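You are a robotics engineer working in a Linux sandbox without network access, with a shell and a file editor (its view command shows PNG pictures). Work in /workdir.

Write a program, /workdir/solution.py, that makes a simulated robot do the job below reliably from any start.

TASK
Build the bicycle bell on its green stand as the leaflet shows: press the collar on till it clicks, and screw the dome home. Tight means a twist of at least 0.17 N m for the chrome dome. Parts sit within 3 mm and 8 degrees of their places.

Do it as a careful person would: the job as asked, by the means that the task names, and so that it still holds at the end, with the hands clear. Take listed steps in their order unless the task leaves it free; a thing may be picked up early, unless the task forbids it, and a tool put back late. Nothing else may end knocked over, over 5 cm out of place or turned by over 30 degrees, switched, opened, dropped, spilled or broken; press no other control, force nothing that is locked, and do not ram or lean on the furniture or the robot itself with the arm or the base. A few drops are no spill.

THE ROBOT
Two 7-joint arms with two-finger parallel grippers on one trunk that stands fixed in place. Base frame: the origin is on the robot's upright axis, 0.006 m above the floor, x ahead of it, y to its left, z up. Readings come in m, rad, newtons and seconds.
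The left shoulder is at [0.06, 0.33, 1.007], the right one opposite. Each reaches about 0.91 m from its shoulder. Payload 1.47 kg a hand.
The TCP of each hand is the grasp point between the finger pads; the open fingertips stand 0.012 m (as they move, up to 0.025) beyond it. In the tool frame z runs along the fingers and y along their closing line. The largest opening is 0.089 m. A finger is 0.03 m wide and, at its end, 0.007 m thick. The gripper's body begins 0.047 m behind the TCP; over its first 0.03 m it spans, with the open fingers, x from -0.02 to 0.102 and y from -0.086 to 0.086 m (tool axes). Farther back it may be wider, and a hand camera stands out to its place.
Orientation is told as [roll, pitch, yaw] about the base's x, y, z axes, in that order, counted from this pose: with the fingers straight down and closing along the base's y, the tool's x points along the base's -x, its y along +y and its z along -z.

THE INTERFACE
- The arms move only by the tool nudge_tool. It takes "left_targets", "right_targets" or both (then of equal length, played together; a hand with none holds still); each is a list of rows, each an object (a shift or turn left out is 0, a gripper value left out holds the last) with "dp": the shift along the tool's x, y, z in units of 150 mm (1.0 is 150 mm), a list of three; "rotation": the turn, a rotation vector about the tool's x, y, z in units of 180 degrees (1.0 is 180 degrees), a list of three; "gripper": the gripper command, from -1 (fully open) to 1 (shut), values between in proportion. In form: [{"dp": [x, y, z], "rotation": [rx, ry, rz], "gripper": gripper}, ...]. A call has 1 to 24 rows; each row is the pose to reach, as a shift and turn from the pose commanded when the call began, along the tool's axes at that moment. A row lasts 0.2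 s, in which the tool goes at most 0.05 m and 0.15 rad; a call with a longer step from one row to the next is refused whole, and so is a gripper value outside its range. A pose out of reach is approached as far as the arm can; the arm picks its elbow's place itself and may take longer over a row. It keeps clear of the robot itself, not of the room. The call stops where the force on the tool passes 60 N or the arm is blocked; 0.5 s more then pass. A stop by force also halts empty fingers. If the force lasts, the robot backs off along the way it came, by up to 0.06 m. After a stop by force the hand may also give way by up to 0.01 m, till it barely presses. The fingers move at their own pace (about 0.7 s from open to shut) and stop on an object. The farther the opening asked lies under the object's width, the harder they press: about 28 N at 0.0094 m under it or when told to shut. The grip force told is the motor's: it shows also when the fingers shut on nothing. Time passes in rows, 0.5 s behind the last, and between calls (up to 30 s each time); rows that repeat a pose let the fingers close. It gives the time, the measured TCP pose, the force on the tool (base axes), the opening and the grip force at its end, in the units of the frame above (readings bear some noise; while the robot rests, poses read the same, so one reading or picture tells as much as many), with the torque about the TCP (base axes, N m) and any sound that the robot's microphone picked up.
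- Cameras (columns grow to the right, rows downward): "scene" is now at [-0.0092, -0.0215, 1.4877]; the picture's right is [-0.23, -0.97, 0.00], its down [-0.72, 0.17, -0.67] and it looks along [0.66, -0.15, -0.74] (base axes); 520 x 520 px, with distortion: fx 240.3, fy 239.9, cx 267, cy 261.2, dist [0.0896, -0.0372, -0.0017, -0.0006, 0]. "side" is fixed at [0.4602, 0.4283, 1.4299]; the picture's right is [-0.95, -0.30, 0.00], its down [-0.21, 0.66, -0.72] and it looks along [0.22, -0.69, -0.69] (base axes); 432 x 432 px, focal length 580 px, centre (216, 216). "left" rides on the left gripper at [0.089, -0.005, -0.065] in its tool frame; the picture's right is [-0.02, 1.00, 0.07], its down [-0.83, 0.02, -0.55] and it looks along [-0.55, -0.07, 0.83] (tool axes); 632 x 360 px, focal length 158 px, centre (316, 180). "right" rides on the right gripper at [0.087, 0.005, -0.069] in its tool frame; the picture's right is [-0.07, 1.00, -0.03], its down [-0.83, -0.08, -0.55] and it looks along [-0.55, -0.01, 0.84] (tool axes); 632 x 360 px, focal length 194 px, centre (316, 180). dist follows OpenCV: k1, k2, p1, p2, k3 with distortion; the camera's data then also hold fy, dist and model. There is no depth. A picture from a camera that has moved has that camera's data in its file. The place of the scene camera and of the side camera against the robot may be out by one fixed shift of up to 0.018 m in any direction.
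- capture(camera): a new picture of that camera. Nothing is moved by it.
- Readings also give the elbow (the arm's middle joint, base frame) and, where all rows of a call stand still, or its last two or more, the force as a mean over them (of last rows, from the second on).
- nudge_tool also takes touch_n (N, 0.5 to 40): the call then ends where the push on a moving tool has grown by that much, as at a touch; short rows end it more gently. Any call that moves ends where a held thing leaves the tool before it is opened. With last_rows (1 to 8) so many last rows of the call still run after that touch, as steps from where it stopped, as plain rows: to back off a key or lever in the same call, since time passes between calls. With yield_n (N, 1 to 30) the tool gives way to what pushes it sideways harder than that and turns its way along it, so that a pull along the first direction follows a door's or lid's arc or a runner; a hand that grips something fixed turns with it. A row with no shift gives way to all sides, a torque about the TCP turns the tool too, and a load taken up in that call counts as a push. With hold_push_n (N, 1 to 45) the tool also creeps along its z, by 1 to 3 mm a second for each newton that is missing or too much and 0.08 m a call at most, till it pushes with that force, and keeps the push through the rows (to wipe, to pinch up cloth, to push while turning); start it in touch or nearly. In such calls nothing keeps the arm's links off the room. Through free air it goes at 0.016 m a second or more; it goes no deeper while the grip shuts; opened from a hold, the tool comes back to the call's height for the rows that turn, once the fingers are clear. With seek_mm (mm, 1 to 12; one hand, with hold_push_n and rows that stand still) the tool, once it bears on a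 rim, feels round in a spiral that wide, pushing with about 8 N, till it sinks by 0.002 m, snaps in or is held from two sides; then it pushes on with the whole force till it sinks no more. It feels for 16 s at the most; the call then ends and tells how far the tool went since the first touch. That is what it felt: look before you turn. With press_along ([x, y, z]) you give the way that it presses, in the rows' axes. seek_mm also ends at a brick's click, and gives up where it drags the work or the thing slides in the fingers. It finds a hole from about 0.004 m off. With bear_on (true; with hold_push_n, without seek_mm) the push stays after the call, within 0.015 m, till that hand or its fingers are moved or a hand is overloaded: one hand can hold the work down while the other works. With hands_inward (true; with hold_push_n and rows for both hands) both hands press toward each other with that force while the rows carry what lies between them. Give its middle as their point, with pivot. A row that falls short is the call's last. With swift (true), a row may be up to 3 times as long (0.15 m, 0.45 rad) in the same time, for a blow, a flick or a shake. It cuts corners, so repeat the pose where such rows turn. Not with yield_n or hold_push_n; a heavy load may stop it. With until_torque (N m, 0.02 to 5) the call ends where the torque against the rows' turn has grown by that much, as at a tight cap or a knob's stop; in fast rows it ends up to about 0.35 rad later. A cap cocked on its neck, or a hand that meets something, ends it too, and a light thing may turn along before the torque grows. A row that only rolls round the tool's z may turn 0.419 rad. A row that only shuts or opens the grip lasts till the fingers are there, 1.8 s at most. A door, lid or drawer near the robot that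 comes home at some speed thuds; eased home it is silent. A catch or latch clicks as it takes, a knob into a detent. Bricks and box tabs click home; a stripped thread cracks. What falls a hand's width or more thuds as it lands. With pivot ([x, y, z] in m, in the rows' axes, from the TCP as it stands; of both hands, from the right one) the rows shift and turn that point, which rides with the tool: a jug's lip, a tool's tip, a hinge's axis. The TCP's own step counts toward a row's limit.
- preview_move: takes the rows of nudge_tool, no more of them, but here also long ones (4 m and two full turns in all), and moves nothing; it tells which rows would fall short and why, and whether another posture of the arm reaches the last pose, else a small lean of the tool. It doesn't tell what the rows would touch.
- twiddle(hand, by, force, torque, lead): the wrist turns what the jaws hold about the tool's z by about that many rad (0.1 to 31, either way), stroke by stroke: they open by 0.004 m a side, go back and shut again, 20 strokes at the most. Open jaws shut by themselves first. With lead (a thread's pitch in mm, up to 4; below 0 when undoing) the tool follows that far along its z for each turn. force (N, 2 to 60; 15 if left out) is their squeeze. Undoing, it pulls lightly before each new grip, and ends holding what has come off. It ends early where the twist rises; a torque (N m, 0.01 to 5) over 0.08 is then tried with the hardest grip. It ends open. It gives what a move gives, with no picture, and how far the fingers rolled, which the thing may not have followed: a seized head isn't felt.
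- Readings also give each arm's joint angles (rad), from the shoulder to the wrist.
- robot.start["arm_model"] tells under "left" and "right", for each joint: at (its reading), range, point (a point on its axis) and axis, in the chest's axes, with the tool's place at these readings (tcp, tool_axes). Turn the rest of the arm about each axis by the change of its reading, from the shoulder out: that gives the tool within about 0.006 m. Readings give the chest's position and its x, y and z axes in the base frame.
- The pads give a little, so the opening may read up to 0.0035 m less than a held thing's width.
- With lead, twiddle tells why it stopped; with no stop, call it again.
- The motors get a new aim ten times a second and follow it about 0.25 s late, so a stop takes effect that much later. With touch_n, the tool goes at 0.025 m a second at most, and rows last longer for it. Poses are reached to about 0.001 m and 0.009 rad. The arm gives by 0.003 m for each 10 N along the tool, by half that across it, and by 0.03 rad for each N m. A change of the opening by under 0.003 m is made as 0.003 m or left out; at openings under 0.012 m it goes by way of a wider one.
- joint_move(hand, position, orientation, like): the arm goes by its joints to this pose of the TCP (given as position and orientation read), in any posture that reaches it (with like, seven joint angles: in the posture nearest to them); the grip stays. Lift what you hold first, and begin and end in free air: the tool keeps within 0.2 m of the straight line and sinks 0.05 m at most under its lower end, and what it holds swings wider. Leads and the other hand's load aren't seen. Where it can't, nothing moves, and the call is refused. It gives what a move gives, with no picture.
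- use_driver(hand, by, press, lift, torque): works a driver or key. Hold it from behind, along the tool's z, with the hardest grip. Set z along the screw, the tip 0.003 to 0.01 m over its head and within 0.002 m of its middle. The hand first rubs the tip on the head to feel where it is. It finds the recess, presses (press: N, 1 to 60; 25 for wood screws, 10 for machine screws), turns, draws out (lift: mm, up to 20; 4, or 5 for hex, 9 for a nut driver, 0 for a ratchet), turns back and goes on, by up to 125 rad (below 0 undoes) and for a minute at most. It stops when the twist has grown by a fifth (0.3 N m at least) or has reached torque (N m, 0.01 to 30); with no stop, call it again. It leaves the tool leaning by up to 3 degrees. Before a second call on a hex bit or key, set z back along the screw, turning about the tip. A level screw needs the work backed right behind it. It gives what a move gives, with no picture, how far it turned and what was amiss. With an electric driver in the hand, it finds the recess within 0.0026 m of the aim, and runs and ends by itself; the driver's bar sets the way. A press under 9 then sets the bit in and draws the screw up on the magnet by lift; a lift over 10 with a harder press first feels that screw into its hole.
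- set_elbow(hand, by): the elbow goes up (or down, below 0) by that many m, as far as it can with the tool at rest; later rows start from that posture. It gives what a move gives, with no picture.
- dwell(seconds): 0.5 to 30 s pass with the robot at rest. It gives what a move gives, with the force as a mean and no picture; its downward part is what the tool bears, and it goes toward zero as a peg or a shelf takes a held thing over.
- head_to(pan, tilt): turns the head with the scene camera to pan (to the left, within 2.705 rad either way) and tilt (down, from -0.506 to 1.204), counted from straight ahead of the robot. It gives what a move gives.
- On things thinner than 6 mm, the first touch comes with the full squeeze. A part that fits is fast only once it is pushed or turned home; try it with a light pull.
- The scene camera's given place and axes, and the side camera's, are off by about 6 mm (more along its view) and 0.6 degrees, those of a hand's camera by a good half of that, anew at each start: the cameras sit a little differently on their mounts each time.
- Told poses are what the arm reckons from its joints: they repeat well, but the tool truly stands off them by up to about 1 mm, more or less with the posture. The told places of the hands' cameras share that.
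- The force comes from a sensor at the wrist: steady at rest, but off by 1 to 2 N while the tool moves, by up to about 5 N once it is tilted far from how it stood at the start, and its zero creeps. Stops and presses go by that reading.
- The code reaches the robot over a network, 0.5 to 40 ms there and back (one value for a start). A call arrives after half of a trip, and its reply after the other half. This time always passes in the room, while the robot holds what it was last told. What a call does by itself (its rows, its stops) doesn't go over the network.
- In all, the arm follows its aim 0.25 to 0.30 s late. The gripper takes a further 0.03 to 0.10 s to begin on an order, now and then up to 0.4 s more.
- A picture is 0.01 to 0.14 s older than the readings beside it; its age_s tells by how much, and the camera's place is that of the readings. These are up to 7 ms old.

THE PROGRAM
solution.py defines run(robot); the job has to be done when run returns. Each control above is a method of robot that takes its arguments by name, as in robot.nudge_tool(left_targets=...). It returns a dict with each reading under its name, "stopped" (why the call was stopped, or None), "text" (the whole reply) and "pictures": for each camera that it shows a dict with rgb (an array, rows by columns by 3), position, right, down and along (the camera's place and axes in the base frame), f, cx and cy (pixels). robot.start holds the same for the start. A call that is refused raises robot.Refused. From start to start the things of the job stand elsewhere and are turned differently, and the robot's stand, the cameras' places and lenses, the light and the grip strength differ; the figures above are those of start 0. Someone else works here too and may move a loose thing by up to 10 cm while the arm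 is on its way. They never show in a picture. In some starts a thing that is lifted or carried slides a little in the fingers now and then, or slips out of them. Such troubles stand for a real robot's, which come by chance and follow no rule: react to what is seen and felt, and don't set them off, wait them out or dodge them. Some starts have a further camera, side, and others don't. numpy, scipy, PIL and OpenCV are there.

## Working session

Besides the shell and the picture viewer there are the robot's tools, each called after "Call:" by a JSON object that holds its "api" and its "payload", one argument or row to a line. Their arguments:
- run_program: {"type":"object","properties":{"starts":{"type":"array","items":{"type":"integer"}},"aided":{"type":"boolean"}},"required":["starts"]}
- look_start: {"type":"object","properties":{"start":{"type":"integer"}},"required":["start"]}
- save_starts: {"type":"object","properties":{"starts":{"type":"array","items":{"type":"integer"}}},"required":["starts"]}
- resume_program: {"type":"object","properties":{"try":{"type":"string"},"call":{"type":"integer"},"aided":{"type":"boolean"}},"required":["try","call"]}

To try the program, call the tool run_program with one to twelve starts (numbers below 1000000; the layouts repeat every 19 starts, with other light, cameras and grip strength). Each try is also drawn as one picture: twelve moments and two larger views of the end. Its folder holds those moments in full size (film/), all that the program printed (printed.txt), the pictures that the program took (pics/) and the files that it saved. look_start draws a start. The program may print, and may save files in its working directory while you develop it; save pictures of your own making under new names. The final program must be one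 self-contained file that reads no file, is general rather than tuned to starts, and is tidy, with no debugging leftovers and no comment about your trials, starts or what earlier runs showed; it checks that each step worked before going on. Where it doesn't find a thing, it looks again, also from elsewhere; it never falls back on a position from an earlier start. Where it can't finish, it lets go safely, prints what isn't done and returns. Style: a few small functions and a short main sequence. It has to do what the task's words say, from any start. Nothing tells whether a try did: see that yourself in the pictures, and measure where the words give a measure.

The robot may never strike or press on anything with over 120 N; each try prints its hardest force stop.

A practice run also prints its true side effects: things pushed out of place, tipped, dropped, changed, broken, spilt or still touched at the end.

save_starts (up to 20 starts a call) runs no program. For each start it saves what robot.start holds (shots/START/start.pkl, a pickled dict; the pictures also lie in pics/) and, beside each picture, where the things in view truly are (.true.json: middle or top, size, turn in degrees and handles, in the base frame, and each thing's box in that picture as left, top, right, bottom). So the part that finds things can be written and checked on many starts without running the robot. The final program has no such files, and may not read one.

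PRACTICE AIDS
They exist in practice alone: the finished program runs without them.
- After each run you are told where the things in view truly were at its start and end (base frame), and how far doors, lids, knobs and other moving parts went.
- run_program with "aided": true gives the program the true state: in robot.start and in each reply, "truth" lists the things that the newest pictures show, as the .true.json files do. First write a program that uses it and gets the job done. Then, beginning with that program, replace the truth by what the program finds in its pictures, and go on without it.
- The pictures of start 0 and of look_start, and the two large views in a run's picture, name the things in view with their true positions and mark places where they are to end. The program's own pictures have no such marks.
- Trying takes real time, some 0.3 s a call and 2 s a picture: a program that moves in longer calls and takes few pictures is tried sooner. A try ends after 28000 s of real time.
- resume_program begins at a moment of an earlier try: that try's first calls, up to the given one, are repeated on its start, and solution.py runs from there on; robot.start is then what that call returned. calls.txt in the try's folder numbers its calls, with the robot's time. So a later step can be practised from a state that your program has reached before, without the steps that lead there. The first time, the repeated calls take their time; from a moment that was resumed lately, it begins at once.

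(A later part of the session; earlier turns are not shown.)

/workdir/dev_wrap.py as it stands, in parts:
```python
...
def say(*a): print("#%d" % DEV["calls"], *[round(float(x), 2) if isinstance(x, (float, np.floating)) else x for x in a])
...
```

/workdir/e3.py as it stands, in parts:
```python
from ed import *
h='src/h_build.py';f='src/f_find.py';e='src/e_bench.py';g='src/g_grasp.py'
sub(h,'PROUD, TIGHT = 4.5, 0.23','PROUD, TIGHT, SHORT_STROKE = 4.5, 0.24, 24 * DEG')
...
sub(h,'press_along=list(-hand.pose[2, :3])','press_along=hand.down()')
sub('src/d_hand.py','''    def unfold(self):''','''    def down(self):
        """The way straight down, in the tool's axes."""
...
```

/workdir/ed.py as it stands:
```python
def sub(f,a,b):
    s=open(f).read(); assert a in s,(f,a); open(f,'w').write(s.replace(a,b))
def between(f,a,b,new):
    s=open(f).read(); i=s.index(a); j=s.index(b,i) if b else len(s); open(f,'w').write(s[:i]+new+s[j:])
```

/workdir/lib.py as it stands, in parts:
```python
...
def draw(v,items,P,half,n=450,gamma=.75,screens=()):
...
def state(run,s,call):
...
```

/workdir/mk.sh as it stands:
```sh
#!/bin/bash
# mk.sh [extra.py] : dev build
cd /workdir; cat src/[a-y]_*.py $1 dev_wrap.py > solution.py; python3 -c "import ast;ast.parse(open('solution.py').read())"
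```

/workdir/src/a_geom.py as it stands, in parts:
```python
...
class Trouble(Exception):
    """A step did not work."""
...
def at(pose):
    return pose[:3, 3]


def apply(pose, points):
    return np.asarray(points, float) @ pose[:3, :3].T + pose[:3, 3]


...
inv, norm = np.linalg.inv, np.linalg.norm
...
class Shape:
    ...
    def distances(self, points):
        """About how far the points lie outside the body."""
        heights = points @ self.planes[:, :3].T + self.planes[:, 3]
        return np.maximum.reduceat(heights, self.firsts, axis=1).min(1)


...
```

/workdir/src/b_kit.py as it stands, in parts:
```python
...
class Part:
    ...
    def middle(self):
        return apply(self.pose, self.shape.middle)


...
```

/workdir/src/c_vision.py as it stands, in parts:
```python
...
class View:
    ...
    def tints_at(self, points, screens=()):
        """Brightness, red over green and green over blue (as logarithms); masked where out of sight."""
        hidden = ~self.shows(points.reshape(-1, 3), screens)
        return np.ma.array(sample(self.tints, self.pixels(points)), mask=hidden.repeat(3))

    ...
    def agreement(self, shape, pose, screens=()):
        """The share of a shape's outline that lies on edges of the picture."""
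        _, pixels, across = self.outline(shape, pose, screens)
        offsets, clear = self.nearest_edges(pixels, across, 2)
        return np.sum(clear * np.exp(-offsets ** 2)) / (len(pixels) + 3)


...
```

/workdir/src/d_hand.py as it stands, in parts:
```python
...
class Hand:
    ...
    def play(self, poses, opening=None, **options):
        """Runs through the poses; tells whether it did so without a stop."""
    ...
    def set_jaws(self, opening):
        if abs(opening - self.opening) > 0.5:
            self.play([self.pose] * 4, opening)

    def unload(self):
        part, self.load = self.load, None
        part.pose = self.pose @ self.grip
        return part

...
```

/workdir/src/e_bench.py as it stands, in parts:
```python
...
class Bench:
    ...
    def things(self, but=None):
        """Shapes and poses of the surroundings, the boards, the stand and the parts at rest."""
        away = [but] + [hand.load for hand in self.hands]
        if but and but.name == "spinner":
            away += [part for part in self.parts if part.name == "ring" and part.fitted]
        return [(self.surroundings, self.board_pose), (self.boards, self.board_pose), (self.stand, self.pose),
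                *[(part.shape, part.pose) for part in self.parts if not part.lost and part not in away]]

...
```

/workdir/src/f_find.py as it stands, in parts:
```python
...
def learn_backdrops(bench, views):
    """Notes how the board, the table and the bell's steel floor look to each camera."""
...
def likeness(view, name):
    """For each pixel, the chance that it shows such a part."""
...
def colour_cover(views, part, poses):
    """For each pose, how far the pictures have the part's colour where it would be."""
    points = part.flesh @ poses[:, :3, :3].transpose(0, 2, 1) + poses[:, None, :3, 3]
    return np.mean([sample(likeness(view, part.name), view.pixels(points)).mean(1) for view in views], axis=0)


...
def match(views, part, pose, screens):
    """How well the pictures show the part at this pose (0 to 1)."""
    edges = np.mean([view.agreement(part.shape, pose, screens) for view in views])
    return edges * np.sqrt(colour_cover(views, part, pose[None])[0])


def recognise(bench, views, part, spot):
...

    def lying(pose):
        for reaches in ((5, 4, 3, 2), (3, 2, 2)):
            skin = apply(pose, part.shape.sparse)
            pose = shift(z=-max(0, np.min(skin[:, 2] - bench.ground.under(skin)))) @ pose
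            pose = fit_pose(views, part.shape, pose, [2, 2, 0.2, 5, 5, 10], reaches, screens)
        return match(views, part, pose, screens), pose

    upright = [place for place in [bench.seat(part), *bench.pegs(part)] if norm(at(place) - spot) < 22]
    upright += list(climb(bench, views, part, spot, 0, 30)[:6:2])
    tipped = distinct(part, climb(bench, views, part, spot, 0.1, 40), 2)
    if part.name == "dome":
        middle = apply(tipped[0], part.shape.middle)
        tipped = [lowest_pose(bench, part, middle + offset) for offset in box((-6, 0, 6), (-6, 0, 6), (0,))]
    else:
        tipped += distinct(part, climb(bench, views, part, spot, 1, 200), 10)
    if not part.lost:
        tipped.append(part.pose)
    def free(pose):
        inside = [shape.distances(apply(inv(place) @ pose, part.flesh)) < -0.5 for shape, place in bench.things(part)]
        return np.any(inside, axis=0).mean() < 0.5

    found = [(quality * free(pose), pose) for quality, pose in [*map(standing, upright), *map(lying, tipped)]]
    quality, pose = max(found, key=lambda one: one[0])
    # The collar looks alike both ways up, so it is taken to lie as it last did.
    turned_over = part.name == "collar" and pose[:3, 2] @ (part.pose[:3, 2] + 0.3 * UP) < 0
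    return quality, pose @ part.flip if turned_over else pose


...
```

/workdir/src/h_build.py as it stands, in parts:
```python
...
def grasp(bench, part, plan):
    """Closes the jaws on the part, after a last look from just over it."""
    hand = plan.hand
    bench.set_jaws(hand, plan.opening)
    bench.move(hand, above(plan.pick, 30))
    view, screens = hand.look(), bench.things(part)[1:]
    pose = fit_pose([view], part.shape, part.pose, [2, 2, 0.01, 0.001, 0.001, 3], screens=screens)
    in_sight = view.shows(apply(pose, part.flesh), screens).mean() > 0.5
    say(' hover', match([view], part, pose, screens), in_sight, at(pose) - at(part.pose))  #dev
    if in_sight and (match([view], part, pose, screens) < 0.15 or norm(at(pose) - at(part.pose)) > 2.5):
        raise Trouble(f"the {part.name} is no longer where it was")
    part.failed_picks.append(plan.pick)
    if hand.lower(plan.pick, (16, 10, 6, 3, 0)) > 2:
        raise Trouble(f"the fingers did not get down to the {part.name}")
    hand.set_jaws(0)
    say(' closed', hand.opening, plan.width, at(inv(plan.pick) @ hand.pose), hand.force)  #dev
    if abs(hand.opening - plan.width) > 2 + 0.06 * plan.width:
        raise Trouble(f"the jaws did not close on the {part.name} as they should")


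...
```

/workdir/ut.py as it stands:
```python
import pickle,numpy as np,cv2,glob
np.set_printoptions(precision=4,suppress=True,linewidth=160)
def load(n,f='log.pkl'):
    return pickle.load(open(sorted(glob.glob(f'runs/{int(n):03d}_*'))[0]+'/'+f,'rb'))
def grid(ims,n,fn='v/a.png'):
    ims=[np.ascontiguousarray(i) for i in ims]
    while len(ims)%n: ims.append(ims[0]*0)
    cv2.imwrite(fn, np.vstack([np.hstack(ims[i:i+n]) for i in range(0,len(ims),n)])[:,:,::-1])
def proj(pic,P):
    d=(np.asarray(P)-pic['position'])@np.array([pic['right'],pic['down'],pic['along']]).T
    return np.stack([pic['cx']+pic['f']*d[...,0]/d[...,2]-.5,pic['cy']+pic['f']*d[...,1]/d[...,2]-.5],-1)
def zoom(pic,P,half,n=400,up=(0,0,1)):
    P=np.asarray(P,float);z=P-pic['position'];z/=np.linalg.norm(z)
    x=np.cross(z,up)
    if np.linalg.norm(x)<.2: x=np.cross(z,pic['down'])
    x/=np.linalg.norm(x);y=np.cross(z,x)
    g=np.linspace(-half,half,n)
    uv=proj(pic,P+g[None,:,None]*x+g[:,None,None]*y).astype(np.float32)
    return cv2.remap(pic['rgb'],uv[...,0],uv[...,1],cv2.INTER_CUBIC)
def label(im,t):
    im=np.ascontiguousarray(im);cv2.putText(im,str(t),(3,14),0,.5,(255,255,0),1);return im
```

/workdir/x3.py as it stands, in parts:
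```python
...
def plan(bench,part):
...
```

```bash
cd /workdir && grep -h "confirm dome\|review dome" runs/022_start*/full.txt | sed -E 's/ +/ /g' | cut -c1-150; cat show.py; cat src/c_vision.py
```

```text
#561 confirm dome 0.57 [259. -8.2 -11.9] lean 0 | true d [-0.6 -0. 0.5] tilt 0
#597 review dome [0.5 0.49 0.43 0.27 0.17 0.14 0.12 0.1 ] [-0. 0.04 2.26] 0.33 [ 2.1 -2.1 70.6] lean 1 | true d [-0. -0.1 1.1] tilt 0
#719 confirm dome 0.59 [ 3.1 -1.6 68.3] lean 0 | true d [-0.6 -0.1 1.3] tilt 0
#770 confirm dome 0.57 [ 2.1 -0.9 68.3] lean 0 | true d [-0.4 -0.1 1.3] tilt 0
#435 confirm dome 0.54 [228.6 20.1 -0. ] lean 0 | true d [ 0.5 -0.6 0.4] tilt 0
#471 review dome [0.56 0.53 0.49 0.4 0.17 0.14 0.11 0.09] [0.05 0.28 2.19] 1.0 [ 0.3 -0.3 76.6] lean 1 | true d [0.4 0.1 0.8] tilt 0
#546 review dome [0.56 0.53 0.44 0.19 0.16 0.12 0.09 0.09] [0.02 0.08 0.47] 0.43 [ 0.1 -0.4 74.8] lean 1 | true d [ 0.3 -0.4 0.5] tilt 0
#436 confirm dome 0.42 [156.3 72. -0. ] lean 0 | true d [ 0.3 -0.8 0.4] tilt 0
#472 review dome [0.51 0.48 0.42 0.2 0.13 0.12 0.11] [ 0.17 -0.08 1.5 ] 0.31 [ 3.3 -5. 65.5] lean 1 | true d [ 0.5 -0.5 0.9] tilt 0
#548 review dome [0.49 0.44 0.29 0.19 0.13 0.11 0.11] [ 0.42 0.05 -0.13] 0.18 [ 2.9 -5.1 63.8] lean 0 | true d [ 0.6 -0.6 1.5] tilt 0
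#581 confirm dome 0.47 [203.6 -93.1 -3.9] lean 20 | true d [-0.3 0.5 1.2] tilt 18
#621 confirm dome 0.39 [187.7 -70.7 -0.2] lean 6 | true d [-0. 0.4 0.8] tilt 0
#659 review dome [0.47 0.47 0.43 0.37 0.17 0.13 0.11 0.09] [ 0.45 -0.09 2.67] 1.21 [-3. -5.9 72.4] lean 1 | true d [-0.3 0.2 1.1] tilt 0
#759 review dome [0.51 0.47 0.38 0.18 0.13 0.11 0.11 0.09] [ 0.24 -0.16 0.52] -0.15 [-2.9 -5.6 70.3] lean 2 | true d [0.5 0.2 0.3] tilt 0
#573 confirm dome 0.31 [214.1 -73.1 -0.1] lean 4 | true d [-1.2 -0.4 0.4] tilt 0
#603 confirm dome 0.27 [202. -59.1 -0. ] lean 0 | true d [-0.8 1.3 0.2] tilt 0
#634 confirm dome 0.27 [201.5 -59.2 -0.2] lean 1 | true d [-0.3 0.9 0.4] tilt 0
#664 confirm dome 0.23 [203.6 -57.7 -0. ] lean 0 | true d [-1.6 1.6 0.2] tilt 0
#695 confirm dome 0.34 [201.9 -58.2 -0. ] lean 0 | true d [-0.5 0.1 0.2] tilt 0
#726 confirm dome 0.29 [200.2 -57.8 -0. ] lean 0 | true d [-0.5 0.3 0.2] tilt 0
#756 confirm dome 0.28 [200.6 -56.9 -0. ] lean 0 | true d [-1.5 0.5 0.2] tilt 0
#786 confirm dome 0.29 [201.3 -58. -0.1] lean 0 | true d [-0.6 0.4 0.2] tilt 0
#816 confirm dome 0.26 [201.2 -57.4 -0.1] lean 0 | true d [-0.1 0.3 0.3] tilt 0
#847 confirm dome 0.3 [201.7 -57.6 -0.1] lean 0 | true d [-0.2 0.6 0.3] tilt 0
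#877 confirm dome 0.28 [201.1 -58. -0.1] lean 0 | true d [-0.7 0.1 0.2] tilt 0
#907 confirm dome 0.27 [201.2 -57.5 -0. ] lean 0 | true d [-1.2 0.1 0.2] tilt 0
#936 confirm dome 0.24 [200.9 -57.8 -0.2] lean 8 | true d [-1.7 -1.4 0.5] tilt 0
#945 confirm dome 0.33 [201.3 -58.5 -0.1] lean 0 | true d [-0.3 0.6 0.3] tilt 0
#975 confirm dome 0.29 [201.7 -57.9 -0. ] lean 0 | true d [-0.9 0.8 0.2] tilt 0
#1005 confirm dome 0.25 [201.7 -57.5 -0.1] lean 0 | true d [-1.3 -0.2 0.3] tilt 0
#1034 confirm dome 0.26 [201.6 -57.2 -0.1] lean 8 | true d [-2.6 -1.7 0.4] tilt 0
#1043 confirm dome 0.32 [201.8 -57.8 -0.1] lean 0 | true d [-0.9 -0.1 0.3] tilt 0
#1073 confirm dome 0.27 [201.2 -56.9 -0. ] lean 0 | true d [-1.7 0.1 0.2] tilt 0
#1102 confirm dome 0.31 [201.5 -57.9 -0.1] lean 0 | true d [-0.9 0.5 0.3] tilt 0
#1132 confirm dome 0.28 [201. -58.5 -0.1] lean 0 | true d [-0.2 0.1 0.2] tilt 0
#1164 confirm dome 0.24 [202.2 -56.7 -0. ] lean 0 | true d [-1.1 1. 0.2] tilt 0
#1195 confirm dome 0.25 [200.8 -56.8 0.1] lean 13 | true d [-1.6 -2.9 0.4] tilt 0
#1205 confirm dome 0.34 [202. -56.9 -0.1] lean 0 | true d [-0.8 0.9 0.3] tilt 0
#1235 confirm dome 0.26 [201.6 -57.7 -0. ] lean 0 | true d [-0.9 0.7 0.2] tilt 0
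#1264 confirm dome 0.31 [201. -58.2 -0.1] lean 0 | true d [-0.4 0.2 0.3] tilt 0
#1294 confirm dome 0.27 [201.4 -58.3 -0.1] lean 0 | true d [-0.4 0.6 0.3] tilt 0
#1325 confirm dome 0.24 [201.5 -58.5 -0.3] lean 1 | true d [-0. 0.6 0.5] tilt 0
#1335 confirm dome 0.26 [201.2 -58.4 -0.2] lean 2 | true d [-0. 0.2 0.4] tilt 0
#1345 confirm dome 0.32 [201.3 -58.4 -0.1] lean 0 | true d [-0.3 0.5 0.3] tilt 0
#446 confirm dome 0.55 [222.5 8.5 -0.1] lean 0 | true d [ 0.8 0.5 -0.4] tilt 0
#482 review dome [0.61 0.58 0.52 0.45 0.18 0.13 0.11 0.11] [0.28 0.23 2.14] -1.52 [-0.3 0.7 73.3] lean 1 | true d [0.1 0.4 0.3] tilt 0
#561 review dome [0.62 0.56 0.48 0.19 0.15 0.14 0.11 0.09] [0.1 0.14 0.13] -0.99 [ 0.3 1.2 71.2] lean 1 | true d [-0.4 1.1 0.3] tilt 0
#484 confirm dome 0.46 [224.7 -10.7 -3.4] lean 23 | true d [0.9 1.1 1.1] tilt 19
#523 review dome [0.43 0.47 0.43 0.35 0.17 0.13 0.11 0.09] [0.13 0.11 3.54] -0.1 [-0.2 -0.1 71.6] lean 0 | true d [-0.6 0.3 0.2] tilt 0
#618 review dome [0.47 0.43 0.37 0.18 0.15 0.1 0.09 0.07] [-0.07 0.14 1.03] -1.61 [ 0.3 1.4 69.1] lean 1 | true d [-0.1 0.5 -0.3] tilt 0
# show.py RUN START from to [part] [half] : logged views with beliefs
from lib import *
import sys
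a=sys.argv;b,V=views(a[1],a[2]);W=[v for v in V if int(a[3])<=v.r['call']<=int(a[4])]
ims=[]
for v in W:
    if len(a)>5:
        i=int(a[5]);p=b.parts[i];T=v.tool@v.r['grip'] if v.r['load']==i else v.r['parts'][i]
        if T is None: continue
        ims.append(label(draw(v,[(p.shape,T)] if len(a)<8 else [],apply(T,p.shape.middle),float(a[6]) if len(a)>6 else 35,360),f"{v.r['call']} {v.tag.split('/')[-1]}"))
    else: ims.append(label(cv2.resize(v.rgb,None,fx=.8,fy=.8,interpolation=cv2.INTER_AREA),f"{v.r['call']} {v.hand.side} {v.tag.split('/')[-1]}"))
grid(ims,min(len(ims),4 if len(a)>5 else 3))


# ---------------------------------------------------------------- pictures

CONTRASTS = np.array([[0.33, 0.34, 0.33], [1, -1, 0], [0.35, 0.35, -0.7]], np.float32)
TINTS = np.array([[0.33, 0.34, 0.33], [1, -1, 0], [0, 1, -1]], np.float32)
GLARE = 5.45


def camera_pose(picture):
    pose = shift(*1000 * np.array(picture["position"]))
    pose[:3, :3] = np.transpose([picture["right"], picture["down"], picture["along"]])
    return pose


def sample(image, pixels, how=cv2.INTER_LINEAR):
    """The image's values at an array of (column, row) places."""
    flat = pixels.reshape(-1, 2).astype(np.float32)
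    padded = np.vstack([flat, np.zeros((1000 - len(flat) % 1000, 2), np.float32)]).reshape(-1, 1000, 2)
    values = cv2.remap(image, padded, None, how, borderMode=cv2.BORDER_REPLICATE)
    return values.reshape(-1, *image.shape[2:])[:len(flat)].reshape(*pixels.shape[:-1], *image.shape[2:])


class View:
    """A picture from a hand's camera."""

    def __init__(self, picture, hand):
        self.hand, self.rgb, self.focal = hand, picture["rgb"], picture["f"]
        self.centre = np.array([picture["cx"], picture["cy"]]) - 0.5
        self.told_tool = camera_pose(picture) @ inv(hand.told_mount)
        self.opening = hand.opening
        self.contrasts = cv2.GaussianBlur(self.rgb.astype(np.float32) @ CONTRASTS.T, (0, 0), 0.7)
        self.tints = np.log(self.rgb.astype(np.float32) + 8) @ TINTS.T
        self.likeness = {}

    @property
    def tool(self):
        return shift(*self.hand.arm_error) @ self.told_tool

    @property
    def camera(self):
        return self.tool @ self.hand.mount

    def pixels(self, points, pose=np.eye(4)):
        local = apply(inv(self.camera) @ pose, points)
        return self.centre + self.focal * local[..., :2] / local[..., 2:].clip(1)

    def shows(self, points, screens=()):
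        """Which of the points are in the picture, and hidden neither by the jaws nor by the screens."""
        pixels = self.pixels(points)
        shown = ((pixels > 3) & (pixels < np.array(self.rgb.shape[1::-1]) - (4, 50))).all(1)
        for shape, pose in [(jaw_shape(max(0, round(self.opening - 1))), self.tool @ shift(z=0.6)), *screens]:
            shown[shown] = ~shape.hides(apply(inv(pose), points[shown]), apply(inv(pose), at(self.camera)))
        return shown

    def tints_at(self, points, screens=()):
        """Brightness, red over green and green over blue (as logarithms); masked where out of sight."""
        hidden = ~self.shows(points.reshape(-1, 3), screens)
        return np.ma.array(sample(self.tints, self.pixels(points)), mask=hidden.repeat(3))

    def outline(self, shape, pose, screens=()):
        """The visible edge points of a shape, their pixels, and the directions across the edges there."""
        index = shape.outline(apply(inv(pose), at(self.camera)))
        index = index[self.shows(apply(pose, shape.points[index]), screens)] if screens is not None else index
        points = shape.points[index]
        pixels = self.pixels(points, pose)
        along = unit(self.pixels(points + 0.1 * shape.tangents[index], pose) - pixels)
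        return points, pixels, along[:, ::-1] * (1, -1)

    def nearest_edges(self, pixels, across, reach):
        """How far across from each pixel the picture has an edge, and how clear that is (0 to 1)."""
        offsets = np.arange(-reach - 1, reach + 1.1, 0.5)
        line = sample(self.contrasts, pixels[:, None] + offsets[:, None] * across[:, None], cv2.INTER_CUBIC)
        slope = norm(line[:, 2:] - line[:, :-2], axis=2) / (line[..., 0].mean(1, keepdims=True) + 30)
        before, here, after, offsets = slope[:, :-2], slope[:, 1:-1], slope[:, 2:], offsets[2:-2]
        clear = (here >= before) * (here >= after) * here ** 2 / (here ** 2 + 0.06 ** 2)
        best = np.arange(len(pixels)), np.argmax(clear * np.exp(-2 * (offsets / reach) ** 2), axis=1)
        between = (after[best] - before[best]) / (2 * here[best] - before[best] - after[best] + 1e-9)
        return offsets[best[1]] + 0.25 * between.clip(-1, 1), clear[best]

    def agreement(self, shape, pose, screens=()):
        """The share of a shape's outline that lies on edges of the picture."""
        _, pixels, across = self.outline(shape, pose, screens)
        offsets, clear = self.nearest_edges(pixels, across, 2)
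        return np.sum(clear * np.exp(-offsets ** 2)) / (len(pixels) + 3)


def fit(layers, place, spread, reaches):
    """Finds the parameters that put outlines on the pictures' edges.

    A layer is (view, shape, screens), and place(parameters) gives the pose of each. The parameters are
    expected within their spread of zero. Each round looks for edges within one of the reaches (pixels).
    """
    spread = np.asarray(spread, float)
    state = np.zeros(len(spread))
    for reach in reaches:
        matches, clear = [], []
        for (view, shape, screens), pose in zip(layers, place(state * spread)):
            points, pixels, across = view.outline(shape, pose, screens)
            offsets, weights = view.nearest_edges(pixels, across, reach)
            matches.append((view, points, pixels + offsets[:, None] * across, across))
            clear.append(weights)

        def misses(trial):
            return np.concatenate([((view.pixels(points, pose) - edges) * across).sum(1)
                                   for (view, points, edges, across), pose in zip(matches, place(trial * spread))])

        miss, step = misses(state), np.zeros(len(state))
        slopes = np.array([(misses(state + 1e-3 * axis) - miss) / 1e-3 for axis in np.eye(len(state))])
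        for _ in range(6):
            weighted = slopes * np.concatenate(clear) / (1 + ((miss + step @ slopes) / (0.25 * reach)) ** 2) / reach
            step = -np.linalg.solve(weighted @ slopes.T + np.eye(len(state)), weighted @ miss + state)
        state += step
    place(state * spread)
    return state * spread


def fit_pose(views, shape, pose, spread, reaches=(5, 4, 3, 2, 2), screens=()):
    """Refines the pose of a thing at rest; the spread is along and about the base axes."""
    def place(change):
        return [about(apply(pose, shape.middle), nudge(change)) @ pose] * len(views)

    return place(fit([(view, shape, screens) for view in views], place, spread, reaches))[0]
```

```bash
cd /workdir && cat > t24.py <<'EOF'
from lib import *
b,V=state(22,4,660);learn_backdrops(b,V[:18]);p=b.parts[7]
W=[v for v in V if 650<v.r['call']<=664]
A=[draw(v,[(p.shape,p.pose)],p.middle(),50,400) for v in W];B=[]
for v in W:
    print(v.agreement(p.shape,p.pose,b.things(p)[1:]),colour_cover([v],p,p.pose[None]),v.hand.backdrops)
    t=v.tints_at(apply(p.pose,p.flesh));print(np.percentile(t.data,[10,50,90],axis=0).T)
    v.rgb=np.dstack([likeness(v,'dome').clip(0,1)*255]*3).astype(np.uint8);B.append(draw(v,[],p.middle(),50,400,1))
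cv2.imwrite('v/a.png',np.vstack([np.hstack(A),np.hstack(B)])[...,::-1])
EOF
python3 t24.py
```

```text
0.1986760228080769 [0.66] [array([4.92, 0.15, 0.09], dtype=float32), array([4.26, 0.22, 0.45], dtype=float32), array([ 4.93,  0.01, -0.07], dtype=float32)]
[[ 4.52  4.73  5.36]
 [ 0.02  0.07  0.17]
 [-0.05  0.02  0.1 ]]
0.23295587695152753 [0.38] [array([4.92, 0.15, 0.09], dtype=float32), array([4.26, 0.22, 0.45], dtype=float32), array([ 4.93,  0.01, -0.07], dtype=float32)]
[[4.33 4.64 5.03]
 [0.03 0.11 0.16]
 [0.01 0.05 0.11]]
0.13700800032828564 [0.62] [array([4.92, 0.15, 0.09], dtype=float32), array([4.26, 0.22, 0.45], dtype=float32), array([ 4.93,  0.01, -0.07], dtype=float32)]
[[ 4.47  4.72  5.34]
 [ 0.01  0.07  0.15]
 [-0.05  0.02  0.1 ]]
```

View /workdir/v/a.png

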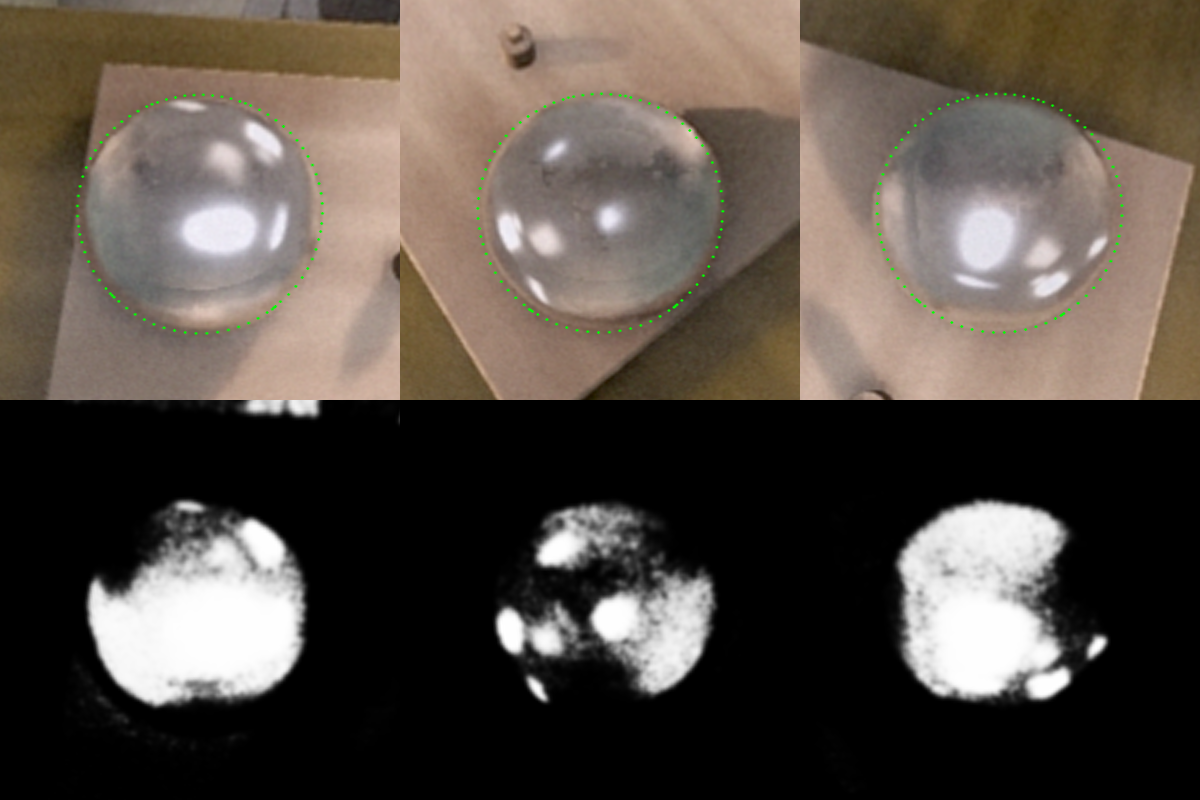

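```bash
cd /workdir && python3 - <<'EOF'
from ed import *
f='src/f_find.py'
sub(f,'''    """How well the pictures show the part at this pose (0 to 1)."""
    edges = np.mean([view.agreement(part.shape, pose, screens) for view in views])
    return edges * np.sqrt(colour_cover(views, part, pose[None])[0])
''','''    """How well the pictures show the part at this pose (0 to 1). Chrome mirrors the board, so its edges are faint."""
    edges = np.mean([view.agreement(part.shape, pose, screens) for view in views])
    return edges * np.sqrt(colour_cover(views, part, pose[None])[0]) * (1.3 if part.name == "dome" else 1)
''')
sub(f,'''        tipped.append(part.pose)
    def free(pose):
        inside = [shape.distances(apply(inv(place) @ pose, part.flesh)) < -0.5 for shape, place in bench.things(part)]
        return np.any(inside, axis=0).mean() < 0.5

''','''        tipped.append(part.pose)
''')
sub(f,'''    upright = [place for place in [bench.seat''','''    def free(pose):
        inside = [shape.distances(apply(inv(place) @ pose, part.flesh)) < -0.5 for shape, place in bench.things(part)]
        return np.any(inside, axis=0).mean() < 0.5

    upright = [place for place in [bench.seat''')
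f='src/h_build.py'
sub(f,'''    hand.set_jaws(0)
    say(' closed', hand.opening, plan.width, at(inv(plan.pick) @ hand.pose), hand.force)  #dev
    if abs(hand.opening - plan.width) > 2 + 0.06 * plan.width:
        raise Trouble(f"the jaws did not close on the {part.name} as they should")
''','''    hand.close_on(plan.width)
''')
sub(f,'''        hand.set_jaws(0)
        free = hand.play(''','''        hand.close_on(width)
        free = hand.play(''')
sub(f,'''        hand.set_jaws(0)
        while twist''','''        hand.close_on(width)
        while twist''')
f='src/d_hand.py'
sub(f,'''    def unload(self):''','''    def close_on(self, width):
        self.set_jaws(0)
        say(' closed', self.opening, width, self.force)  #dev
        if abs(self.opening - width) > 2 + 0.06 * width or self.opening < 0.4 * width:
            raise Trouble(f"the jaws closed to {self.opening:.0f} mm on a part of {width:.0f} mm")

    def unload(self):''')
EOF
./mk.sh && mkdir -p old/v23 && cp src/* old/v23/
```

```text
(no output)
```

Call:
{"api": "run_program", "payload": {
  "starts": [4,7,0,6,8,11,12,14],
  "aided": true
}}

```text
start 4: the program ran to its end; ended at 1750 s after 819 calls; force stops 0; side effects: none; picture: runs/025_start4/film.png
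truly, at the start (base frame, m): thumb lever middle [0.7, 0.312, 0.759], turned 133.0 degrees; lever spring middle [0.73, 0.189, 0.759], turned 99.0 degrees; cog middle [0.651, 0.171, 0.759], turned 166.0 degrees; spinner middle [0.636, 0.074, 0.759], turned 175.0 degrees; striker ring middle [0.687, -0.009, 0.759], turned 112.0 degrees; striker ring middle [0.699, -0.061, 0.759], turned -68.0 degrees; collar middle [0.766, 0.009, 0.758], turned -77.0 degrees; chrome dome middle [0.69, -0.134, 0.76], turned 172.0 degrees; black lock nut middle [0.571, 0.385, 0.754], turned -77.0 degrees; lock washer middle [0.55, 0.434, 0.755], turned -77.0 degrees; hub cone middle [0.627, 0.398, 0.756], turned -77.0 degrees; snap ring middle [0.602, 0.465, 0.755], turned -77.0 degrees; driver middle [0.692, 0.422, 0.757], turned -77.0 degrees; bell base middle [0.712, 0.091, 0.796], turned -77.0 degrees; hub sprocket middle [0.566, 0.546, 0.755], turned -77.0 degrees; bicycle bell board middle [0.709, 0.09, 0.748], turned -77.0 degrees
truly, at the end (base frame, m): thumb lever middle [0.689, 0.097, 0.826], turned -79.0 degrees; lever spring middle [0.695, 0.09, 0.821], turned 5.0 degrees; cog middle [0.718, 0.078, 0.82], turned 160.0 degrees; spinner middle [0.714, 0.092, 0.825], turned 105.0 degrees; striker ring middle [0.719, 0.075, 0.832], turned 115.0 degrees; striker ring middle [0.71, 0.109, 0.832], turned -49.0 degrees; collar middle [0.715, 0.092, 0.834], turned -52.0 degrees; chrome dome middle [0.715, 0.092, 0.834], turned -96.0 degrees; black lock nut middle [0.571, 0.385, 0.754], turned -77.0 degrees; lock washer middle [0.55, 0.434, 0.755], turned -77.0 degrees; hub cone middle [0.627, 0.398, 0.756], turned -77.0 degrees; snap ring middle [0.602, 0.465, 0.755], turned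 -77.0 degrees; hub sprocket middle [0.566, 0.546, 0.755], turned -77.0 degrees; driver middle [0.692, 0.422, 0.757], turned -77.0 degrees; ball cage middle [0.677, 0.499, 0.749], turned -77.0 degrees; ball ring middle [0.656, 0.578, 0.752], turned -77.0 degrees
Trouble: the spring slipped out of the fingers
Trouble: the fingers did not get down to the ring
Trouble: the fingers did not get down to the ring
Trouble: the fingers did not get down to the ring
Trouble: the dome is no longer where it was
Trouble: no way is free for the right hand
The bell is built.

start 7: the program ran to its end; ended at 1091 s after 543 calls; force stops 0; side effects: none; picture: runs/025_start7/film.png
truly, at the start (base frame, m): thumb lever middle [0.784, -0.075, 0.764], turned -145.0 degrees; lever spring middle [0.743, -0.162, 0.758], turned -24.0 degrees; cog middle [0.683, -0.138, 0.764], turned -1.0 degrees; spinner middle [0.706, -0.099, 0.764], turned -132.0 degrees; striker ring middle [0.65, -0.294, 0.764], turned -114.0 degrees; striker ring middle [0.642, -0.341, 0.764], turned 91.0 degrees; collar middle [0.695, -0.297, 0.758], turned -35.0 degrees; chrome dome middle [0.717, -0.488, 0.753], turned -21.0 degrees; bell base middle [0.705, -0.223, 0.796], turned -100.0 degrees; black lock nut middle [0.687, 0.087, 0.763], turned -100.0 degrees; lock washer middle [0.688, 0.141, 0.764], turned -100.0 degrees; bicycle bell board middle [0.701, -0.222, 0.754], turned -100.0 degrees
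truly, at the end (base frame, m): thumb lever middle [0.689, -0.212, 0.822], turned -105.0 degrees; lever spring middle [0.691, -0.22, 0.818], turned 69.0 degrees; cog middle [0.703, -0.239, 0.817], turned -22.0 degrees; spinner middle [0.707, -0.226, 0.822], turned -107.0 degrees; striker ring middle [0.702, -0.241, 0.827], turned -120.0 degrees; striker ring middle [0.711, -0.211, 0.827], turned 84.0 degrees; collar middle [0.707, -0.227, 0.829], turned -35.0 degrees; chrome dome middle [0.707, -0.227, 0.83], turned 91.0 degrees; hub cone middle [0.745, 0.076, 0.764], turned -100.0 degrees; snap ring middle [0.749, 0.15, 0.764], turned -100.0 degrees; hub sprocket middle [0.747, 0.239, 0.763], turned -100.0 degrees; driver middle [0.816, 0.073, 0.765], turned -100.0 degrees; ball cage middle [0.832, 0.151, 0.764], turned -100.0 degrees; ball ring middle [0.844, 0.233, 0.761], turned -100.0 degrees; axle stand middle [0.832, 0.335, 0.815], turned -100.0 degrees; hub gear board middle [0.803, 0.337, 0.755], turned -100.0 degrees
The bell is built.

start 0: the program ran to its end; ended at 1126 s after 553 calls; force stops 0; side effects: none; picture: runs/025_start0/film.png
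truly, at the start (base frame, m): thumb lever middle [0.591, -0.018, 0.758], turned 111.0 degrees; lever spring middle [0.734, -0.034, 0.758], turned -95.0 degrees; cog middle [0.654, -0.027, 0.758], turned 144.0 degrees; spinner middle [0.64, 0.067, 0.758], turned -164.0 degrees; striker ring middle [0.632, -0.208, 0.758], turned -77.0 degrees; striker ring middle [0.627, -0.261, 0.758], turned 83.0 degrees; collar middle [0.712, -0.215, 0.757], turned -95.0 degrees; chrome dome middle [0.56, -0.324, 0.755], turned -153.0 degrees; black lock nut middle [0.641, 0.195, 0.754], turned -95.0 degrees; bell base middle [0.687, -0.121, 0.795], turned -95.0 degrees; lock washer middle [0.637, 0.25, 0.755], turned -95.0 degrees; bicycle bell board middle [0.683, -0.121, 0.747], turned -95.0 degrees
truly, at the end (base frame, m): thumb lever middle [0.666, -0.11, 0.825], turned -95.0 degrees; lever spring middle [0.671, -0.118, 0.82], turned -171.0 degrees; cog middle [0.688, -0.136, 0.819], turned 128.0 degrees; spinner middle [0.689, -0.122, 0.824], turned -96.0 degrees; striker ring middle [0.688, -0.14, 0.83], turned -78.0 degrees; striker ring middle [0.691, -0.104, 0.83], turned 83.0 degrees; collar middle [0.689, -0.122, 0.833], turned -95.0 degrees; chrome dome middle [0.689, -0.122, 0.833], turned -36.0 degrees; black lock nut middle [0.641, 0.195, 0.754], turned -95.0 degrees; lock washer middle [0.637, 0.25, 0.755], turned -95.0 degrees; hub cone middle [0.7, 0.19, 0.756], turned -95.0 degrees; snap ring middle [0.697, 0.264, 0.755], turned -95.0 degrees; hub sprocket middle [0.688, 0.354, 0.755], turned -95.0 degrees; driver middle [0.771, 0.193, 0.757], turned -95.0 degrees; ball cage middle [0.781, 0.272, 0.748], turned -95.0 degrees; ball ring middle [0.786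, 0.356, 0.752], turned -95.0 degrees
The bell is built.

start 6: the program ran to its end; ended at 1597 s after 758 calls; force stops 0; side effects: none; picture: runs/025_start6/film.png
truly, at the start (base frame, m): thumb lever middle [0.598, -0.025, 0.746], turned -23.0 degrees; lever spring middle [0.693, 0.116, 0.754], turned -168.0 degrees; cog middle [0.624, 0.099, 0.754], turned -112.0 degrees; spinner middle [0.75, 0.079, 0.754], turned -101.0 degrees; striker ring middle [0.658, -0.059, 0.754], turned 115.0 degrees; striker ring middle [0.669, -0.105, 0.754], turned 121.0 degrees; collar middle [0.716, -0.056, 0.748], turned 91.0 degrees; chrome dome middle [0.788, -0.123, 0.755], turned 61.0 degrees; black lock nut middle [0.537, 0.322, 0.754], turned -77.0 degrees; lock washer middle [0.515, 0.375, 0.755], turned -77.0 degrees; hub cone middle [0.598, 0.336, 0.755], turned -77.0 degrees; snap ring middle [0.571, 0.408, 0.755], turned -77.0 degrees; bell base middle [0.678, 0.029, 0.786], turned -76.0 degrees; driver middle [0.667, 0.362, 0.756], turned -77.0 degrees; bicycle bell board middle [0.675, 0.028, 0.744], turned -76.0 degrees; hub sprocket middle [0.533, 0.495, 0.754], turned -77.0 degrees
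truly, at the end (base frame, m): thumb lever middle [0.653, 0.031, 0.813], turned -75.0 degrees; lever spring middle [0.659, 0.025, 0.809], turned -123.0 degrees; cog middle [0.679, 0.015, 0.808], turned -112.0 degrees; spinner middle [0.676, 0.027, 0.813], turned -75.0 degrees; striker ring middle [0.681, 0.012, 0.818], turned 117.0 degrees; striker ring middle [0.672, 0.043, 0.818], turned -178.0 degrees; collar middle [0.676, 0.027, 0.82], turned 92.0 degrees; chrome dome middle [0.676, 0.027, 0.821], turned 57.0 degrees; hub cone middle [0.598, 0.336, 0.755], turned -77.0 degrees; snap ring middle [0.571, 0.408, 0.755], turned -77.0 degrees; hub sprocket middle [0.533, 0.495, 0.754], turned -77.0 degrees; driver middle [0.667, 0.362, 0.756], turned -77.0 degrees; ball cage middle [0.652, 0.444, 0.756], turned -77.0 degrees; ball ring middle [0.629, 0.529, 0.751], turned -77.0 degrees; axle stand middle [0.575, 0.623, 0.809], turned -77.0 degrees; hub gear board middle [0.546, 0.612, 0.746], turned -77.0 degrees
Trouble: the lever slipped out of the fingers
Trouble: a place cannot be seen
Trouble: a place cannot be seen
The bell is built.

start 8: the program ran to its end; ended at 2465 s after 1102 calls; force stops 0; side effects: none; picture: runs/025_start8/film.png
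truly, at the start (base frame, m): thumb lever middle [0.555, 0.147, 0.761], turned -133.0 degrees; lever spring middle [0.66, 0.217, 0.76], turned -75.0 degrees; cog middle [0.584, 0.197, 0.76], turned -98.0 degrees; spinner middle [0.635, 0.252, 0.76], turned 67.0 degrees; striker ring middle [0.624, 0.023, 0.76], turned -82.0 degrees; striker ring middle [0.637, -0.027, 0.76], turned 120.0 degrees; collar middle [0.7, 0.043, 0.76], turned -75.0 degrees; chrome dome middle [0.71, -0.134, 0.749], turned -88.0 degrees; black lock nut middle [0.495, 0.398, 0.757], turned -75.0 degrees; lock washer middle [0.471, 0.449, 0.758], turned -75.0 degrees; hub cone middle [0.553, 0.413, 0.759], turned -75.0 degrees; bell base middle [0.645, 0.121, 0.796], turned -75.0 degrees; bicycle bell board middle [0.642, 0.12, 0.75], turned -75.0 degrees; snap ring middle [0.524, 0.483, 0.758], turned -75.0 degrees; driver middle [0.62, 0.441, 0.76], turned -75.0 degrees
truly, at the end (base frame, m): thumb lever middle [0.622, 0.125, 0.825], turned -76.0 degrees; lever spring middle [0.629, 0.118, 0.821], turned -93.0 degrees; cog middle [0.65, 0.108, 0.82], turned -103.0 degrees; spinner middle [0.647, 0.121, 0.825], turned 104.0 degrees; striker ring middle [0.651, 0.105, 0.831], turned -96.0 degrees; striker ring middle [0.642, 0.139, 0.831], turned 121.0 degrees; collar middle [0.647, 0.121, 0.833], turned -112.0 degrees; chrome dome middle [0.601, 0.247, 0.761], turned 13.0 degrees; lock washer middle [0.471, 0.449, 0.758], turned -75.0 degrees; black lock nut middle [0.495, 0.398, 0.757], turned -75.0 degrees; hub cone middle [0.553, 0.413, 0.759], turned -75.0 degrees; snap ring middle [0.524, 0.483, 0.758], turned -75.0 degrees; hub sprocket middle [0.485, 0.566, 0.758], turned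 -75.0 degrees; driver middle [0.62, 0.441, 0.76], turned -75.0 degrees; ball cage middle [0.602, 0.521, 0.758], turned -75.0 degrees; ball ring middle [0.578, 0.603, 0.755], turned -75.0 degrees
n its pin
Trouble: the dome does not go down its pin
Trouble: the dome does not go down its pin
Trouble: the dome does not go down its pin
Trouble: the dome is no longer where it was
Trouble: the dome does not go down its pin
Trouble: the dome does not go down its pin
Trouble: the dome does not go down its pin
Trouble: the dome does not go down its pin
Trouble: the dome does not go down its pin
Trouble: the dome does not go down its pin
Trouble: the dome slipped out of the fingers
Not done: dome

start 11: the program ran to its end; ended at 1352 s after 666 calls; force stops 0; side effects: none; picture: runs/025_start11/film.png
truly, at the start (base frame, m): thumb lever middle [0.647, 0.007, 0.766], turned 45.0 degrees; lever spring middle [0.746, -0.077, 0.765], turned -98.0 degrees; cog middle [0.669, -0.066, 0.765], turned 43.0 degrees; spinner middle [0.663, 0.103, 0.749], turned -141.0 degrees; striker ring middle [0.639, -0.238, 0.765], turned 102.0 degrees; striker ring middle [0.631, -0.289, 0.765], turned 98.0 degrees; collar middle [0.715, -0.249, 0.765], turned -98.0 degrees; chrome dome middle [0.712, -0.429, 0.754], turned -19.0 degrees; black lock nut middle [0.666, 0.159, 0.763], turned -98.0 degrees; bell base middle [0.696, -0.158, 0.801], turned -98.0 degrees
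truly, at the end (base frame, m): thumb lever middle [0.676, -0.146, 0.829], turned -99.0 degrees; lever spring middle [0.679, -0.154, 0.825], turned 169.0 degrees; cog middle [0.695, -0.173, 0.824], turned 37.0 degrees; spinner middle [0.697, -0.158, 0.829], turned -100.0 degrees; striker ring middle [0.695, -0.175, 0.835], turned 100.0 degrees; striker ring middle [0.7, -0.142, 0.835], turned 97.0 degrees; collar middle [0.697, -0.159, 0.837], turned -99.0 degrees; chrome dome middle [0.697, -0.159, 0.838], turned -156.0 degrees; lock washer middle [0.665, 0.214, 0.764], turned -98.0 degrees; black lock nut middle [0.666, 0.159, 0.763], turned -98.0 degrees; hub cone middle [0.725, 0.15, 0.764], turned -98.0 degrees; snap ring middle [0.727, 0.225, 0.764], turned -98.0 degrees; hub sprocket middle [0.722, 0.316, 0.763], turned -98.0 degrees; driver middle [0.797, 0.149, 0.765], turned -98.0 degrees; ball cage middle [0.812, 0.229, 0.757], turned -98.0 degrees; ball ring middle [0.821, 0.313, 0.76], turned -98.0 degrees
Trouble: a place cannot be seen
The bell is built.

start 12: the program ran to its end; ended at 1424 s after 721 calls; force stops 0; side effects: none; picture: runs/025_start12/film.png
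truly, at the start (base frame, m): thumb lever middle [0.511, 0.084, 0.748], turned -107.0 degrees; lever spring middle [0.663, -0.002, 0.754], turned -177.0 degrees; cog middle [0.61, -0.006, 0.76], turned -20.0 degrees; spinner middle [0.552, -0.23, 0.748], turned 84.0 degrees; striker ring middle [0.625, -0.169, 0.76], turned 101.0 degrees; striker ring middle [0.631, -0.216, 0.76], turned -81.0 degrees; collar middle [0.682, -0.16, 0.754], turned 152.0 degrees; chrome dome middle [0.618, -0.322, 0.755], turned -138.0 degrees; black lock nut middle [0.543, 0.213, 0.759], turned -84.0 degrees; lock washer middle [0.527, 0.268, 0.76], turned -84.0 degrees; hub cone middle [0.604, 0.22, 0.761], turned -84.0 degrees; snap ring middle [0.586, 0.295, 0.76], turned -84.0 degrees; driver middle [0.676, 0.238, 0.762], turned -84.0 degrees; hub sprocket middle [0.558, 0.385, 0.76], turned -84.0 degrees; ball cage middle [0.67, 0.321, 0.76], turned -84.0 degrees; bell base middle [0.657, -0.083, 0.793], turned -83.0 degrees
truly, at the end (base frame, m): thumb lever middle [0.641, -0.072, 0.82], turned -92.0 degrees; lever spring middle [0.644, -0.079, 0.815], turned 171.0 degrees; cog middle [0.662, -0.094, 0.814], turned -61.0 degrees; spinner middle [0.661, -0.081, 0.819], turned 13.0 degrees; striker ring middle [0.645, -0.085, 0.825], turned 35.0 degrees; striker ring middle [0.676, -0.077, 0.825], turned -161.0 degrees; collar middle [0.662, -0.081, 0.827], turned 169.0 degrees; chrome dome middle [0.662, -0.081, 0.827], turned -42.0 degrees; lock washer middle [0.527, 0.268, 0.76], turned -84.0 degrees; black lock nut middle [0.543, 0.213, 0.759], turned -84.0 degrees; hub cone middle [0.604, 0.22, 0.761], turned -84.0 degrees; snap ring middle [0.586, 0.295, 0.76],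 turned -84.0 degrees; hub sprocket middle [0.558, 0.385, 0.76], turned -84.0 degrees; driver middle [0.676, 0.238, 0.762], turned -84.0 degrees; ball cage middle [0.67, 0.321, 0.76], turned -84.0 degrees; ball ring middle [0.657, 0.408, 0.757], turned -84.0 degrees
Trouble: a place cannot be seen
Trouble: the jaws closed to 0 mm on a part of 13 mm
Trouble: the dome is caught
The bell is built.

start 14: the program ran to its end; ended at 1182 s after 587 calls; force stops 0; side effects: none; picture: runs/025_start14/film.png
truly, at the start (base frame, m): thumb lever middle [0.687, 0.083, 0.756], turned -114.0 degrees; lever spring middle [0.673, -0.049, 0.755], turned 4.0 degrees; cog middle [0.593, -0.043, 0.755], turned -177.0 degrees; spinner middle [0.659, 0.019, 0.756], turned 46.0 degrees; striker ring middle [0.576, -0.225, 0.755], turned 82.0 degrees; striker ring middle [0.573, -0.279, 0.755], turned 70.0 degrees; collar middle [0.656, -0.23, 0.755], turned -94.0 degrees; chrome dome middle [0.563, -0.376, 0.755], turned 15.0 degrees; bell base middle [0.629, -0.137, 0.792], turned -94.0 degrees; black lock nut middle [0.571, 0.169, 0.752], turned -94.0 degrees; lock washer middle [0.564, 0.225, 0.753], turned -94.0 degrees; bicycle bell board middle [0.625, -0.137, 0.745], turned -94.0 degrees; hub cone middle [0.632, 0.165, 0.754], turned -94.0 degrees; snap ring middle [0.627, 0.241, 0.753], turned -94.0 degrees
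truly, at the end (base frame, m): thumb lever middle [0.608, -0.126, 0.822], turned -94.0 degrees; lever spring middle [0.613, -0.135, 0.818], turned 16.0 degrees; cog middle [0.63, -0.152, 0.816], turned 165.0 degrees; spinner middle [0.631, -0.138, 0.822], turned 88.0 degrees; striker ring middle [0.63, -0.155, 0.828], turned 82.0 degrees; striker ring middle [0.631, -0.12, 0.828], turned 73.0 degrees; collar middle [0.631, -0.138, 0.831], turned -95.0 degrees; chrome dome middle [0.631, -0.138, 0.831], turned -29.0 degrees; black lock nut middle [0.571, 0.169, 0.752], turned -94.0 degrees; hub cone middle [0.632, 0.165, 0.754], turned -94.0 degrees; snap ring middle [0.627, 0.241, 0.753], turned -94.0 degrees; hub sprocket middle [0.615, 0.334, 0.753], turned -94.0 degrees; driver middle [0.705, 0.17, 0.755], turned -94.0 degrees; ball cage middle [0.714, 0.253, 0.754], turned -94.0 degrees; ball ring middle [0.716, 0.34, 0.75], turned -94.0 degrees; axle stand middle [0.691, 0.444, 0.807], turned -94.0 degrees
Trouble: a place cannot be seen
The bell is built.
```

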